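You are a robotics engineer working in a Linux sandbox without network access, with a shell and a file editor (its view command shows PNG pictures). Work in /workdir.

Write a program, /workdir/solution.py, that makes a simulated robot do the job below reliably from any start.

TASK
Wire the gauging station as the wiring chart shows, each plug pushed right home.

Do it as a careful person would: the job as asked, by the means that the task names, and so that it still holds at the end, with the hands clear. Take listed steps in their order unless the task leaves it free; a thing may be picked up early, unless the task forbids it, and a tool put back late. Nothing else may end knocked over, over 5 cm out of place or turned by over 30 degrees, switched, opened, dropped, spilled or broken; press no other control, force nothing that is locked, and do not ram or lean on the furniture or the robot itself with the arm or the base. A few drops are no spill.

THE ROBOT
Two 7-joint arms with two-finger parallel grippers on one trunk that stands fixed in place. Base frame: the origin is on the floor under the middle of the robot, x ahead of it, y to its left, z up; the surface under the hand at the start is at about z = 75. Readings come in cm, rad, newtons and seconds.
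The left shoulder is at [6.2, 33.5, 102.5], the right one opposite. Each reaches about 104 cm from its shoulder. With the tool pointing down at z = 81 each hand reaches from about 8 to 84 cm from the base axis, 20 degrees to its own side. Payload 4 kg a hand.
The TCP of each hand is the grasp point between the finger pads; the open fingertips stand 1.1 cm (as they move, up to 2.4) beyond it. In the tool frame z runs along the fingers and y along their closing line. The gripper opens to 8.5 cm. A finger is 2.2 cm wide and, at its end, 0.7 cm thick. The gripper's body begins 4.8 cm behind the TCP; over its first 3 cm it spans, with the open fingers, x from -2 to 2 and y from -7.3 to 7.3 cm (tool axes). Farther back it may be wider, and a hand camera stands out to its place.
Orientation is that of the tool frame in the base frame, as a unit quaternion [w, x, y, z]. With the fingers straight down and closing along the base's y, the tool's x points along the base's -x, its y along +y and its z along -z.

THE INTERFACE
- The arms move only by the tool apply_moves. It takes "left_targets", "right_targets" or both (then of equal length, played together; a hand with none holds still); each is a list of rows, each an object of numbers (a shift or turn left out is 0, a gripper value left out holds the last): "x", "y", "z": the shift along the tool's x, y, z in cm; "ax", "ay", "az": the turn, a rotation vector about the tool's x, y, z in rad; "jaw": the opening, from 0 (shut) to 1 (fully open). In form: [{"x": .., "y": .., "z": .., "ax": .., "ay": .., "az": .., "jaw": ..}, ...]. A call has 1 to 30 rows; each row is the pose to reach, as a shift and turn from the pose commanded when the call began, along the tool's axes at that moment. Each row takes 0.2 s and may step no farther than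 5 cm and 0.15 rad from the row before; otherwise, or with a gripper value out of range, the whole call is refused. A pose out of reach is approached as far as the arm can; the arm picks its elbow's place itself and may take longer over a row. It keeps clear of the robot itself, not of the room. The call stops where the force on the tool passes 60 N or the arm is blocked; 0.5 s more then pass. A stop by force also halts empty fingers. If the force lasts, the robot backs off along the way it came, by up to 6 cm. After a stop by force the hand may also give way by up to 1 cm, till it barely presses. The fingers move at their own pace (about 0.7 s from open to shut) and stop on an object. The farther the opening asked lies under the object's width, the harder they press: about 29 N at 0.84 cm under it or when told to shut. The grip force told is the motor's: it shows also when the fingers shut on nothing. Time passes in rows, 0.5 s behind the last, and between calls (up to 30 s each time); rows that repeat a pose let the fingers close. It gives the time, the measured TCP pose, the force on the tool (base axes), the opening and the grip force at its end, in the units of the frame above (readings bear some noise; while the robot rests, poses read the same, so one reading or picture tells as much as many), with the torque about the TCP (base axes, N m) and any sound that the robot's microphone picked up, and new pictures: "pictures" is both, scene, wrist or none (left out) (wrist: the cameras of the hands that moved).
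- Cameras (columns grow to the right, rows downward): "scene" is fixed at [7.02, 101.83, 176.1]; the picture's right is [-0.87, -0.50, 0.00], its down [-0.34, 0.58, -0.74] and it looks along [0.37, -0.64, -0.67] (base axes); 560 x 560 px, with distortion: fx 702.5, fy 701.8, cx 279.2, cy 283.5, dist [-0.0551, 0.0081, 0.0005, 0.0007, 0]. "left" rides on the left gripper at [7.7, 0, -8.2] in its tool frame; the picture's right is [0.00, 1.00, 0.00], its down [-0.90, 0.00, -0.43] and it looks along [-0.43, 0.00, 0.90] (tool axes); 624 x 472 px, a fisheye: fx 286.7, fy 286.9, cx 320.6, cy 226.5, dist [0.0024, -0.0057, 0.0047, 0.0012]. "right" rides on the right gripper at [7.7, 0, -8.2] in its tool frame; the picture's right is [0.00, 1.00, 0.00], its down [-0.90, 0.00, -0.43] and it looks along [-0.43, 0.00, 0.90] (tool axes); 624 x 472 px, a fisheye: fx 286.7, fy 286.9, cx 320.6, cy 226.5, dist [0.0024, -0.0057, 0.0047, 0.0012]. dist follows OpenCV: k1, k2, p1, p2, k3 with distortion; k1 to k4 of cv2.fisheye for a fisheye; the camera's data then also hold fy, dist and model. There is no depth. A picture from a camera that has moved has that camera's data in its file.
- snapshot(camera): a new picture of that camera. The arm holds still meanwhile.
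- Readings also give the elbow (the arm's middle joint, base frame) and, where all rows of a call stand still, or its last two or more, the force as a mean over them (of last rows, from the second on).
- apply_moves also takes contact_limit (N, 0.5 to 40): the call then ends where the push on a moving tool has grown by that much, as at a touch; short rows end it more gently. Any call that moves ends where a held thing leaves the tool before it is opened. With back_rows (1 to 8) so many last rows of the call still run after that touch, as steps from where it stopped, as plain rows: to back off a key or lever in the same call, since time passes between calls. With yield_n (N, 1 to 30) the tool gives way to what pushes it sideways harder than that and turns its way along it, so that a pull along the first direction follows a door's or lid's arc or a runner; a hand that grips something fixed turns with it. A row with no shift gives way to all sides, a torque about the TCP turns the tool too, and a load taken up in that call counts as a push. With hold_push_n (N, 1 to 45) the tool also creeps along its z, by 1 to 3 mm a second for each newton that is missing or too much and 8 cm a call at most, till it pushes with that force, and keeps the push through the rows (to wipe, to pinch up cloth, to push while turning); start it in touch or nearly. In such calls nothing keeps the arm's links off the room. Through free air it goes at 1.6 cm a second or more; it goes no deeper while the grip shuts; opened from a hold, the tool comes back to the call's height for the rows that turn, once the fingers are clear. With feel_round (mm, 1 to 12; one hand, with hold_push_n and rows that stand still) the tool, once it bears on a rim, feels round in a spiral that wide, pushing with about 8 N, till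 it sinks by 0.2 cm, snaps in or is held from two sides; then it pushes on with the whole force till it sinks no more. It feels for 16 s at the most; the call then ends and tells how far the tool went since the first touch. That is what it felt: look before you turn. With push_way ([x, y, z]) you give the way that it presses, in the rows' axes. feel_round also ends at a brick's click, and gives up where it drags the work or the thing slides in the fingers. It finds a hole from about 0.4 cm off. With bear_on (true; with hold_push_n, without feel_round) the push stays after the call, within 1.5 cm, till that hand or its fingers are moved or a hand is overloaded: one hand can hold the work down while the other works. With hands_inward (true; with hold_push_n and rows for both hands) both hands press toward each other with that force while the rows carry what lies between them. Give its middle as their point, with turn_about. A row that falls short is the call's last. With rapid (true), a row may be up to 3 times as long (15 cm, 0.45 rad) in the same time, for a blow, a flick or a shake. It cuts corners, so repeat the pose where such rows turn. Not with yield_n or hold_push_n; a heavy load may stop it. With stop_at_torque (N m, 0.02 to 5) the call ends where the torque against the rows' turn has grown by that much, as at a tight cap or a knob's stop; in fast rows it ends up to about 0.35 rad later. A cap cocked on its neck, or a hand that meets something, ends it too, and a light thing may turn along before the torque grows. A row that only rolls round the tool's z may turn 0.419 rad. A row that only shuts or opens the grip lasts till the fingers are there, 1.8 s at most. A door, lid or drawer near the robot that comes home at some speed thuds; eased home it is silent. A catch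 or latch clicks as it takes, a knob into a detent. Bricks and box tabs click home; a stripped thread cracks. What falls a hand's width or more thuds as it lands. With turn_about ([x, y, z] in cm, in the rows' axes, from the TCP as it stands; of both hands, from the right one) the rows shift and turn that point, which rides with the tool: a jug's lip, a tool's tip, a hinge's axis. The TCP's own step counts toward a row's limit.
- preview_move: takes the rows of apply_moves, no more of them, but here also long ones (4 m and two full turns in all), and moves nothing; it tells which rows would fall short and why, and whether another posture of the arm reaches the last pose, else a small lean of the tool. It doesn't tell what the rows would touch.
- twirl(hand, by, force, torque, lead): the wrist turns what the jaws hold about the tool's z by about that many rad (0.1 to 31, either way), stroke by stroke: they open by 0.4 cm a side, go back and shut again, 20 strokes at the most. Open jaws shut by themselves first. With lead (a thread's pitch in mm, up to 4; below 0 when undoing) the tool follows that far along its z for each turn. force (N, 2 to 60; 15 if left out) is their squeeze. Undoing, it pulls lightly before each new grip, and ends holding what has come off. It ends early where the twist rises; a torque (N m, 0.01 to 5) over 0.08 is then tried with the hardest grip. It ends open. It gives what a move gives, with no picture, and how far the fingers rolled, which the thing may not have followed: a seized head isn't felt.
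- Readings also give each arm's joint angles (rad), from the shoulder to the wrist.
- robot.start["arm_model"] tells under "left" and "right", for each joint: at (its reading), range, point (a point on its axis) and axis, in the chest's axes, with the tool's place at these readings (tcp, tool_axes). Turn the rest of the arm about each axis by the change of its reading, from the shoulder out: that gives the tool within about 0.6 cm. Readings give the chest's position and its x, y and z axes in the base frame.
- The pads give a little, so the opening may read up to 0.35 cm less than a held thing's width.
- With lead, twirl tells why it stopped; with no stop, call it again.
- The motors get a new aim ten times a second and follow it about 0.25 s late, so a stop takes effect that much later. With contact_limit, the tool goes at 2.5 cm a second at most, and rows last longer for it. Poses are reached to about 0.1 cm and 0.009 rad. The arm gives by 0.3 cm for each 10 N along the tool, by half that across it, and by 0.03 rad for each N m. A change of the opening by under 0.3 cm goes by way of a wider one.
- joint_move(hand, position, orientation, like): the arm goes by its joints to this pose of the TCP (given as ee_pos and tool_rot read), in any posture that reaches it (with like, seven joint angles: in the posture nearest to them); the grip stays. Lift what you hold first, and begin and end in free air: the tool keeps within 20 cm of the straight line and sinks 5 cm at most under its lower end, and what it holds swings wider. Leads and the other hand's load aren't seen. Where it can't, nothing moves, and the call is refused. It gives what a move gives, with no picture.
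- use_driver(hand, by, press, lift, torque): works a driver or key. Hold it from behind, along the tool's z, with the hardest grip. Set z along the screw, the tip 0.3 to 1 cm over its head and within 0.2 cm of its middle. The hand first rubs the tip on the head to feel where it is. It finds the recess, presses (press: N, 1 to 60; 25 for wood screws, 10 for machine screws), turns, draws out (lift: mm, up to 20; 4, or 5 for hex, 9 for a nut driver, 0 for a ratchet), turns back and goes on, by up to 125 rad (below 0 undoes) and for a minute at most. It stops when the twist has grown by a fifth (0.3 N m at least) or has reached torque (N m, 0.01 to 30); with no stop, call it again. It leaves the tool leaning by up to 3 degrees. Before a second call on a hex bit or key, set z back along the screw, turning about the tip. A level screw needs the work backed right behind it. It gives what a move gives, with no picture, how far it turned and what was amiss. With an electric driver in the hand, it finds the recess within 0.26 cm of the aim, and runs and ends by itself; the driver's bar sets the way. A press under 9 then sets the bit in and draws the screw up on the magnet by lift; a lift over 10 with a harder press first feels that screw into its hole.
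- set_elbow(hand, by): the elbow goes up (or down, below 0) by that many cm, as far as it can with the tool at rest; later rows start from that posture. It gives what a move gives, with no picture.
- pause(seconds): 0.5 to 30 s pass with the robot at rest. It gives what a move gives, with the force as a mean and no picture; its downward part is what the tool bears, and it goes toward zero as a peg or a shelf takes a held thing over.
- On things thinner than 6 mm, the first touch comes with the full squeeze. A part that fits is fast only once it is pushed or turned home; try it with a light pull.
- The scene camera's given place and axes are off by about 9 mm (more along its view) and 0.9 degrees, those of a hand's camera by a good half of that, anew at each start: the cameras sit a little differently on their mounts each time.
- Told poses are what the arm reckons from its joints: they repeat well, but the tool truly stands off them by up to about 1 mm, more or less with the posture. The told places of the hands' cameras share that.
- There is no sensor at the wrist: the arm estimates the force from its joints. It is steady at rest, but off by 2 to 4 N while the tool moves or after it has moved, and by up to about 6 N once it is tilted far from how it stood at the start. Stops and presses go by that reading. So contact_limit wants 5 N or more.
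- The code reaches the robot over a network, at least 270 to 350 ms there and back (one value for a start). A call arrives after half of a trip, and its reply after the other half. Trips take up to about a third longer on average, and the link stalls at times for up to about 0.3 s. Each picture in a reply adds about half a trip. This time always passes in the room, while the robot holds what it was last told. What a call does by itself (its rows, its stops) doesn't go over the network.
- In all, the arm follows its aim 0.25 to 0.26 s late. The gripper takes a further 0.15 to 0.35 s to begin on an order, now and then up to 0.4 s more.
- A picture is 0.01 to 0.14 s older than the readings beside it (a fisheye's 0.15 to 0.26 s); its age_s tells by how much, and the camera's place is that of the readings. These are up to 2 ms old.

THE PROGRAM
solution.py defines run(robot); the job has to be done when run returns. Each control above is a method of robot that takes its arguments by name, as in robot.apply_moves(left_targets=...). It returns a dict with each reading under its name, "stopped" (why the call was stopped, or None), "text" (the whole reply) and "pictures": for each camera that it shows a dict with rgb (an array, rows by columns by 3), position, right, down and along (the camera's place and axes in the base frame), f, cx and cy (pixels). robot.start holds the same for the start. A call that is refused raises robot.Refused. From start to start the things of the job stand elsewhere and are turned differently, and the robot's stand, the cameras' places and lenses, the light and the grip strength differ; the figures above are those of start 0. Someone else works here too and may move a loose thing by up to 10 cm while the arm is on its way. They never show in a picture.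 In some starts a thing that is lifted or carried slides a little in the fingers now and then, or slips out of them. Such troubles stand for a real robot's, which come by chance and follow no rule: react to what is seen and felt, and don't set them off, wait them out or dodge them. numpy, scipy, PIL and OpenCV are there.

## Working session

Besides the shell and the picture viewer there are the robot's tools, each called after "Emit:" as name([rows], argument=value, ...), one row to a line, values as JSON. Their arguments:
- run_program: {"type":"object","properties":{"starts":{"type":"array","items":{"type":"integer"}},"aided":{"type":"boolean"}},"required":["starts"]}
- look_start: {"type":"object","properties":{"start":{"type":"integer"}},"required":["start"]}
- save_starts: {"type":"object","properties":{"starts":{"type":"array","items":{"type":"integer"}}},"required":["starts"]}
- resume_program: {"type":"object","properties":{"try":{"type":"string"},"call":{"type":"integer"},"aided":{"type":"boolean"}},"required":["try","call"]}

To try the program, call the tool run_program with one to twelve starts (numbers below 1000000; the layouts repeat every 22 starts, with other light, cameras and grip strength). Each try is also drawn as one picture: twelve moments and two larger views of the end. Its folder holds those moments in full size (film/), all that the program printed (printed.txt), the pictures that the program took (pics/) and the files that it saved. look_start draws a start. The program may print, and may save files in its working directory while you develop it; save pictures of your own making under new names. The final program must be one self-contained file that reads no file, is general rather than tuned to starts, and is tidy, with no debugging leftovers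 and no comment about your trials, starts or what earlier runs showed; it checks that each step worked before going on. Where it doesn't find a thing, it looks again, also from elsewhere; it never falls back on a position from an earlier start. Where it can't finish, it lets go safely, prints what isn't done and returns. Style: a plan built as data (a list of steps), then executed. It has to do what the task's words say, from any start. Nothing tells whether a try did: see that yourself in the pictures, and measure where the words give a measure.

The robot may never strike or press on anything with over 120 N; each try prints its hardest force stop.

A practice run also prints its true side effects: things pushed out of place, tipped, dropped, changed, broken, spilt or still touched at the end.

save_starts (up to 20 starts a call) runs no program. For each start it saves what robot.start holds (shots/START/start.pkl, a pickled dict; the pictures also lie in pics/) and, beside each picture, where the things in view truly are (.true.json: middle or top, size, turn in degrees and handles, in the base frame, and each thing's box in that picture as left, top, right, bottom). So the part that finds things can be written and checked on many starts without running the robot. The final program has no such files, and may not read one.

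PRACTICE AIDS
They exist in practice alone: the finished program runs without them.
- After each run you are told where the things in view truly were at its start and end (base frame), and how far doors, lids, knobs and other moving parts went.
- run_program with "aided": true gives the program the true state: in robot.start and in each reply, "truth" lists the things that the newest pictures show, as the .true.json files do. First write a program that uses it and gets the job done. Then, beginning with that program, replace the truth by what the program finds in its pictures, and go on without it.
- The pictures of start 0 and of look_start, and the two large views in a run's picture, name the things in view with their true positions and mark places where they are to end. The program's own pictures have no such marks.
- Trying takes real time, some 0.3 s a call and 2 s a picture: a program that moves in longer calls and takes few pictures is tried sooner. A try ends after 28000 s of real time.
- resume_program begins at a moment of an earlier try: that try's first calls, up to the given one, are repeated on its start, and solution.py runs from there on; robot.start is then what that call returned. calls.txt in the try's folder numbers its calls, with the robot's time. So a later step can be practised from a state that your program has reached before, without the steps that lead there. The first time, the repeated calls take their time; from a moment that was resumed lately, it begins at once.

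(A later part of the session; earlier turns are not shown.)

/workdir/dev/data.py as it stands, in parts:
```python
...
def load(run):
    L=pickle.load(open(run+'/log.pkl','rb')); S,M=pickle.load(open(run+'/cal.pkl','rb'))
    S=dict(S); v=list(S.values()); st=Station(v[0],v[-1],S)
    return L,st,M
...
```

View /workdir/tmp/ends21_a.png

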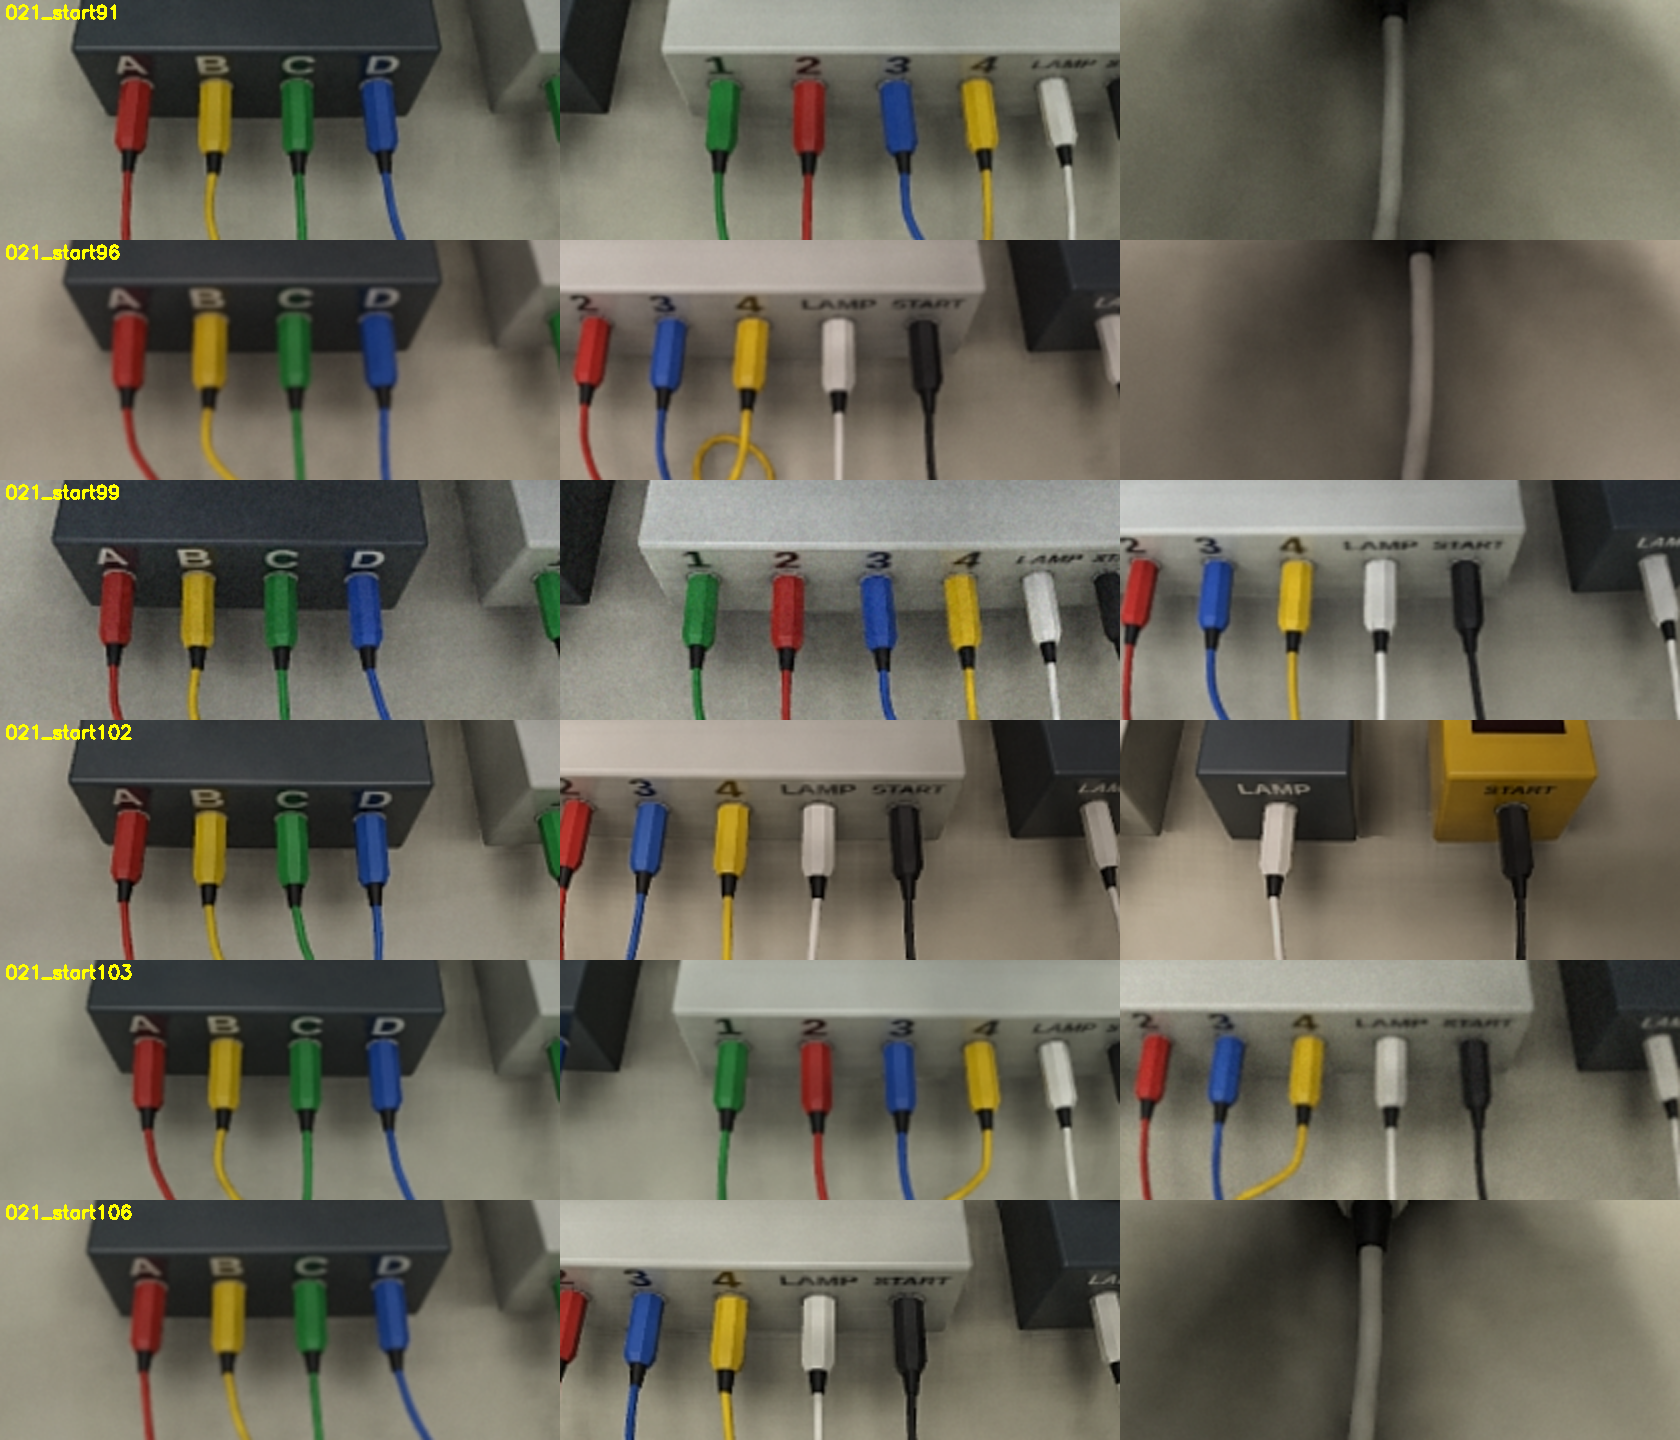

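View /workdir/tmp/ends21_b.png

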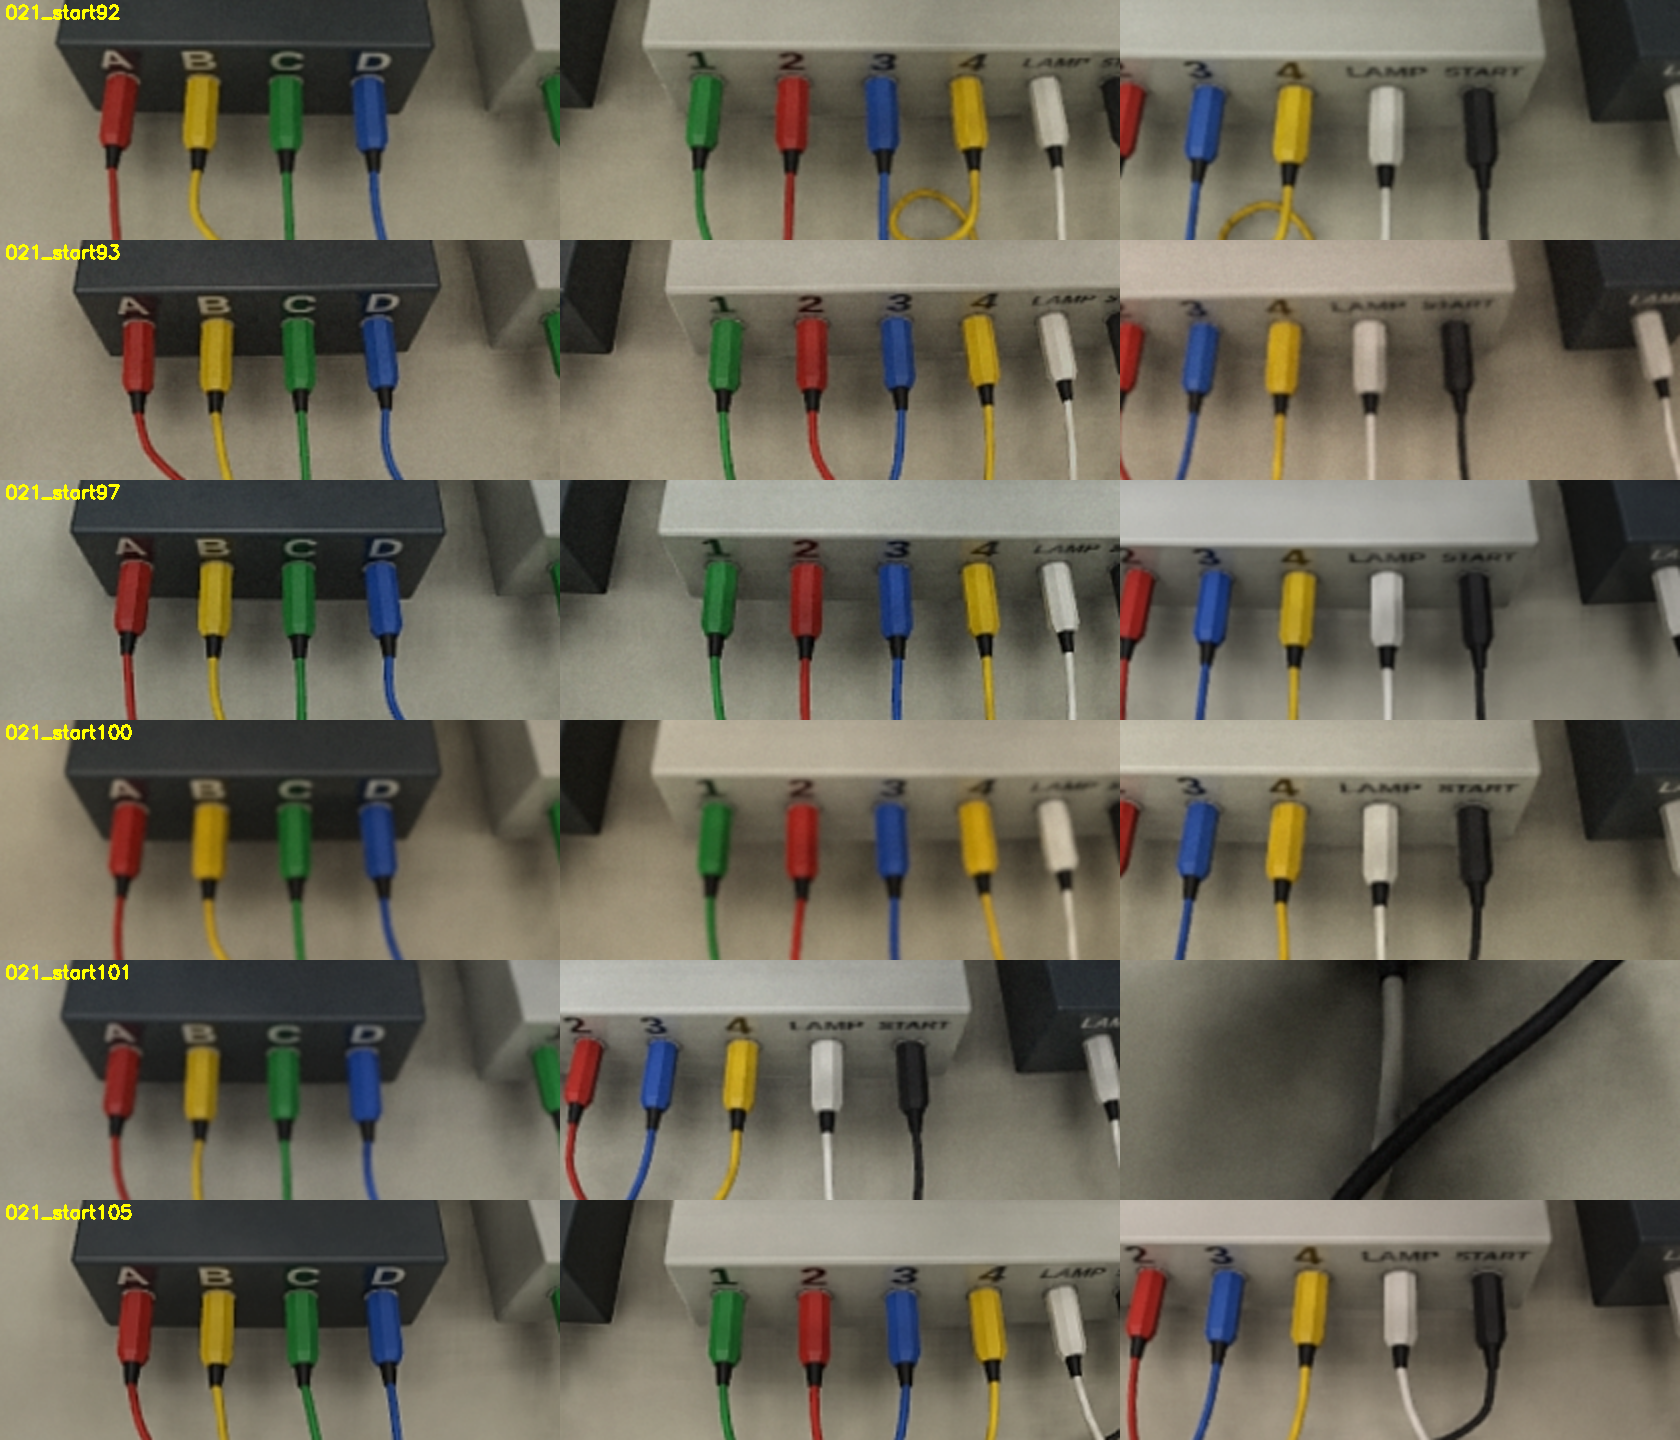

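```bash
cd /workdir && tail -130 runs/021_start101/calls.txt | tr '\n' ';' ; echo; ls runs/021_start101/pics | grep png | sort -n | tail -26 | while read f; do python - <<EOF
import json
j=json.load(open('runs/021_start101/pics/${f%.png}.json')); print('$f',j['position'])
EOF
done
```

```text
338 961.8 s apply_moves;339 963.0 s apply_moves;340 965.0 s joint_move;341 965.4 s snapshot;342 971.2 s joint_move;343 973.3 s apply_moves;344 973.7 s snapshot;345 975.1 s apply_moves;346 976.2 s apply_moves;347 978.2 s apply_moves;348 980.4 s apply_moves;349 982.5 s apply_moves;350 982.8 s snapshot;351 989.1 s apply_moves;352 993.7 s apply_moves;353 995.9 s joint_move;354 997.3 s apply_moves;355 1000.4 s apply_moves;356 1005.6 s apply_moves;357 1007.7 s apply_moves;358 1009.1 s apply_moves;359 1010.4 s apply_moves;360 1014.6 s joint_move;361 1016.3 s apply_moves;362 1016.7 s snapshot;363 1018.8 s apply_moves;364 1019.1 s snapshot;365 1020.6 s apply_moves;366 1021.6 s apply_moves;367 1023.5 s apply_moves;368 1025.7 s apply_moves;369 1028.0 s apply_moves;370 1028.3 s snapshot;371 1034.5 s apply_moves;372 1048.6 s apply_moves;373 1064.9 s apply_moves;374 1066.6 s joint_move;375 1068.1 s apply_moves;376 1071.2 s apply_moves;377 1090.0 s apply_moves;378 1092.8 s apply_moves;379 1094.5 s apply_moves;380 1094.8 s snapshot;381 1098.1 s apply_moves;382 1099.2 s joint_move;383 1100.7 s apply_moves;384 1102.5 s apply_moves;385 1104.8 s apply_moves;386 1106.9 s apply_moves;387 1108.3 s apply_moves;388 1109.8 s apply_moves;389 1112.6 s joint_move;390 1113.0 s snapshot;391 1117.9 s joint_move;392 1120.0 s apply_moves;393 1120.4 s snapshot;394 1122.6 s apply_moves;395 1123.7 s apply_moves;396 1125.6 s apply_moves;397 1127.8 s apply_moves;398 1130.1 s apply_moves;399 1130.4 s snapshot;400 1136.6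 s apply_moves;401 1139.1 s apply_moves;402 1140.8 s joint_move;403 1142.3 s apply_moves;404 1145.4 s apply_moves;405 1150.1 s apply_moves;406 1152.7 s apply_moves;407 1155.5 s apply_moves;408 1157.0 s apply_moves;409 1157.4 s snapshot;410 1160.6 s apply_moves;411 1161.7 s joint_move;412 1163.1 s apply_moves;413 1165.0 s apply_moves;414 1167.2 s apply_moves;415 1169.3 s apply_moves;416 1170.8 s apply_moves;417 1172.2 s apply_moves;418 1174.4 s apply_moves;419 1174.8 s snapshot;420 1177.5 s apply_moves;421 1181.0 s joint_move;422 1182.6 s apply_moves;423 1183.0 s snapshot;424 1185.0 s apply_moves;425 1186.1 s apply_moves;426 1188.0 s apply_moves;427 1190.2 s apply_moves;428 1192.2 s apply_moves;429 1192.6 s snapshot;430 1198.9 s apply_moves;431 1201.3 s apply_moves;432 1203.0 s joint_move;433 1204.5 s apply_moves;434 1207.5 s apply_moves;435 1212.7 s apply_moves;436 1214.8 s apply_moves;437 1216.3 s apply_moves;438 1217.6 s apply_moves;439 1223.3 s joint_move;440 1225.5 s apply_moves;441 1225.8 s snapshot;442 1227.4 s apply_moves;443 1228.4 s apply_moves;444 1230.3 s apply_moves;445 1232.5 s apply_moves;446 1234.6 s apply_moves;447 1234.9 s snapshot;448 1241.3 s apply_moves;449 1247.8 s apply_moves;450 1250.1 s joint_move;451 1251.6 s apply_moves;452 1254.7 s apply_moves;453 1260.2 s apply_moves;454 1262.2 s apply_moves;455 1263.7 s apply_moves;456 1264.9 s apply_moves;457 1266.4 s joint_move;458 1266.8 s snapshot;459 1269.0 s joint_move;460 1269.4 s snapshot;461 1272.5 s joint_move;462 1276.3 s joint_move;463 1279.6 s joint_move;464 1283.0 s joint_move;465 1283.4 s snapshot;466 1287.4 s joint_move;467 1290.7 s joint_move;
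355_left.png [48.38, 17.69, 113.0]
359_right.png [48.52, -30.86, 112.93]
361_right.png [53.41, -17.14, 112.9]
366_left.png [45.36, 32.65, 113.0]
369_right.png [45.51, -43.26, 112.89]
372_right.png [58.62, -22.35, 90.16]
378_right.png [58.59, -22.6, 84.17]
391_right.png [48.55, -30.86, 112.91]
394_right.png [51.52, -28.34, 90.13]
401_right.png [51.51, -28.02, 84.14]
413_right.png [48.92, -28.69, 90.15]
415_right.png [48.4, -28.81, 90.16]
421_right.png [48.76, -28.69, 84.48]
433_right.png [55.57, -27.18, 97.09]
443_right.png [48.5, -30.93, 112.86]
446_right.png [52.98, -34.09, 90.1]
452_right.png [53.14, -33.9, 84.42]
463_right.png [56.7, -26.09, 97.8]
473_right.png [50.57, -26.36, 90.14]
477_right.png [53.03, -32.5, 90.12]
483_right.png [53.37, -32.71, 84.15]
496_right.png [49.68, -25.72, 90.13]
502_right.png [49.76, -25.32, 84.09]
513_right.png [59.42, -12.12, 102.91]
515_right.png [59.55, -30.84, 102.91]
521_left.png [59.41, 19.03, 102.96]
```

View /workdir/runs/021_start101/film.png

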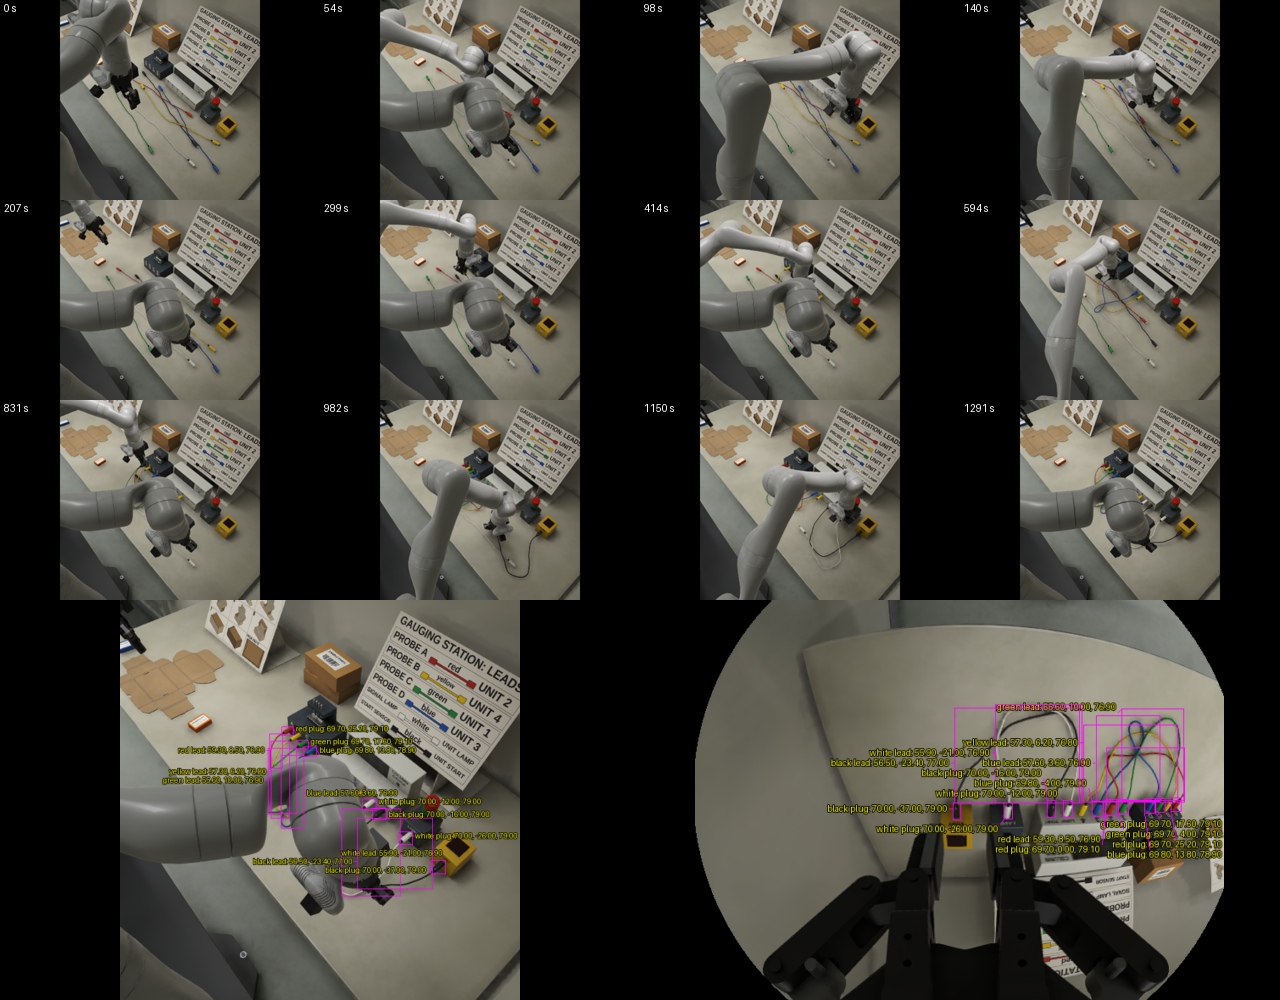

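```bash
cd /workdir && python - <<'EOF'
import cv2,numpy as np
ims=[]
for n in (415,421,433,446,452,463,473,477,483):
    im=np.ascontiguousarray(cv2.imread(f'runs/021_start101/pics/{n}_right.png')[::-1,::-1][60:380,110:510])
    im=np.clip(im*(150/max(np.percentile(im,80),60)),0,255).astype(np.uint8)
    cv2.putText(im,str(n),(5,18),0,0.6,(0,255,255),2); ims.append(im)
cv2.imwrite('tmp/a.png',np.vstack([np.hstack(ims[i:i+3]) for i in (0,3,6)]))
EOF
```

```text
(no output)
```

View /workdir/tmp/a.png

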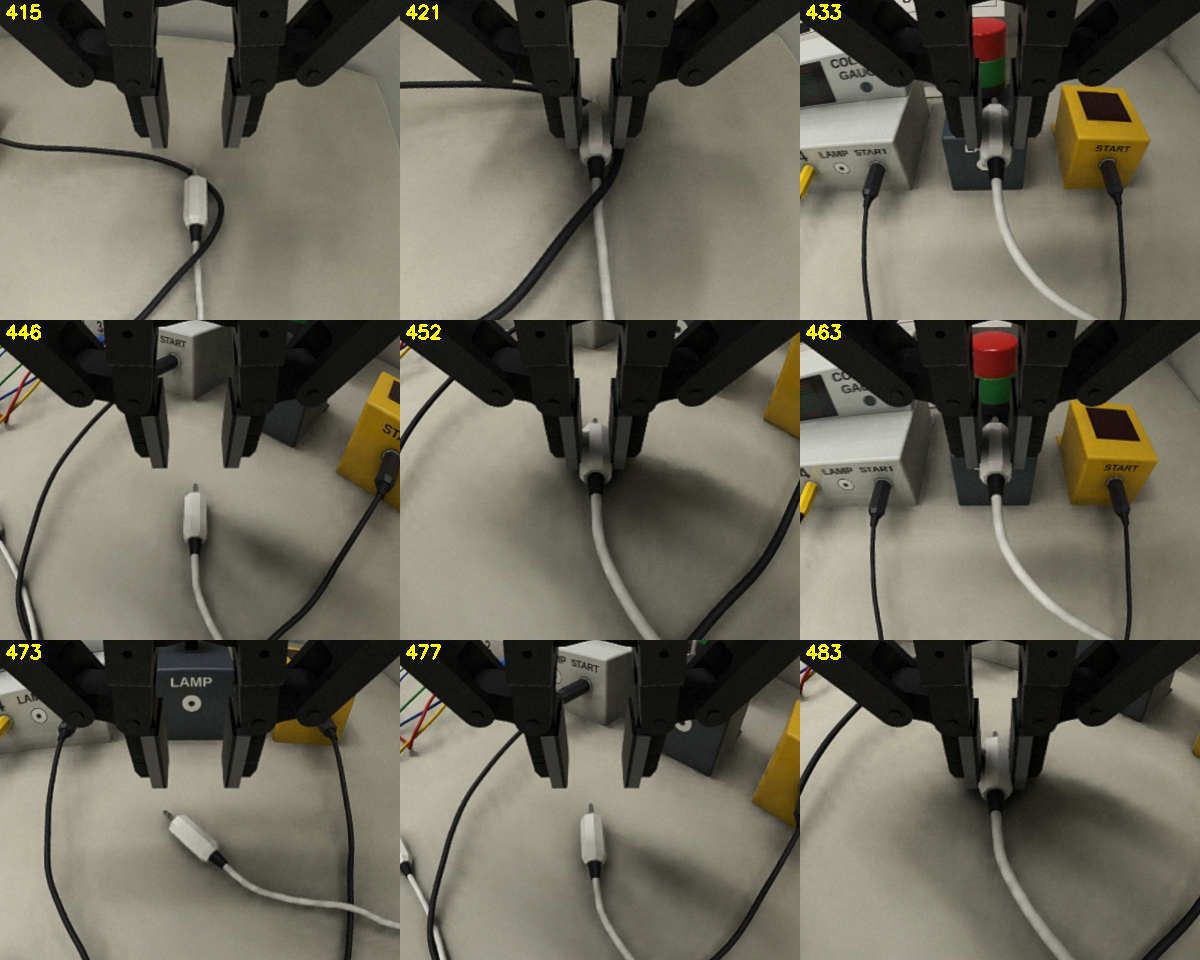

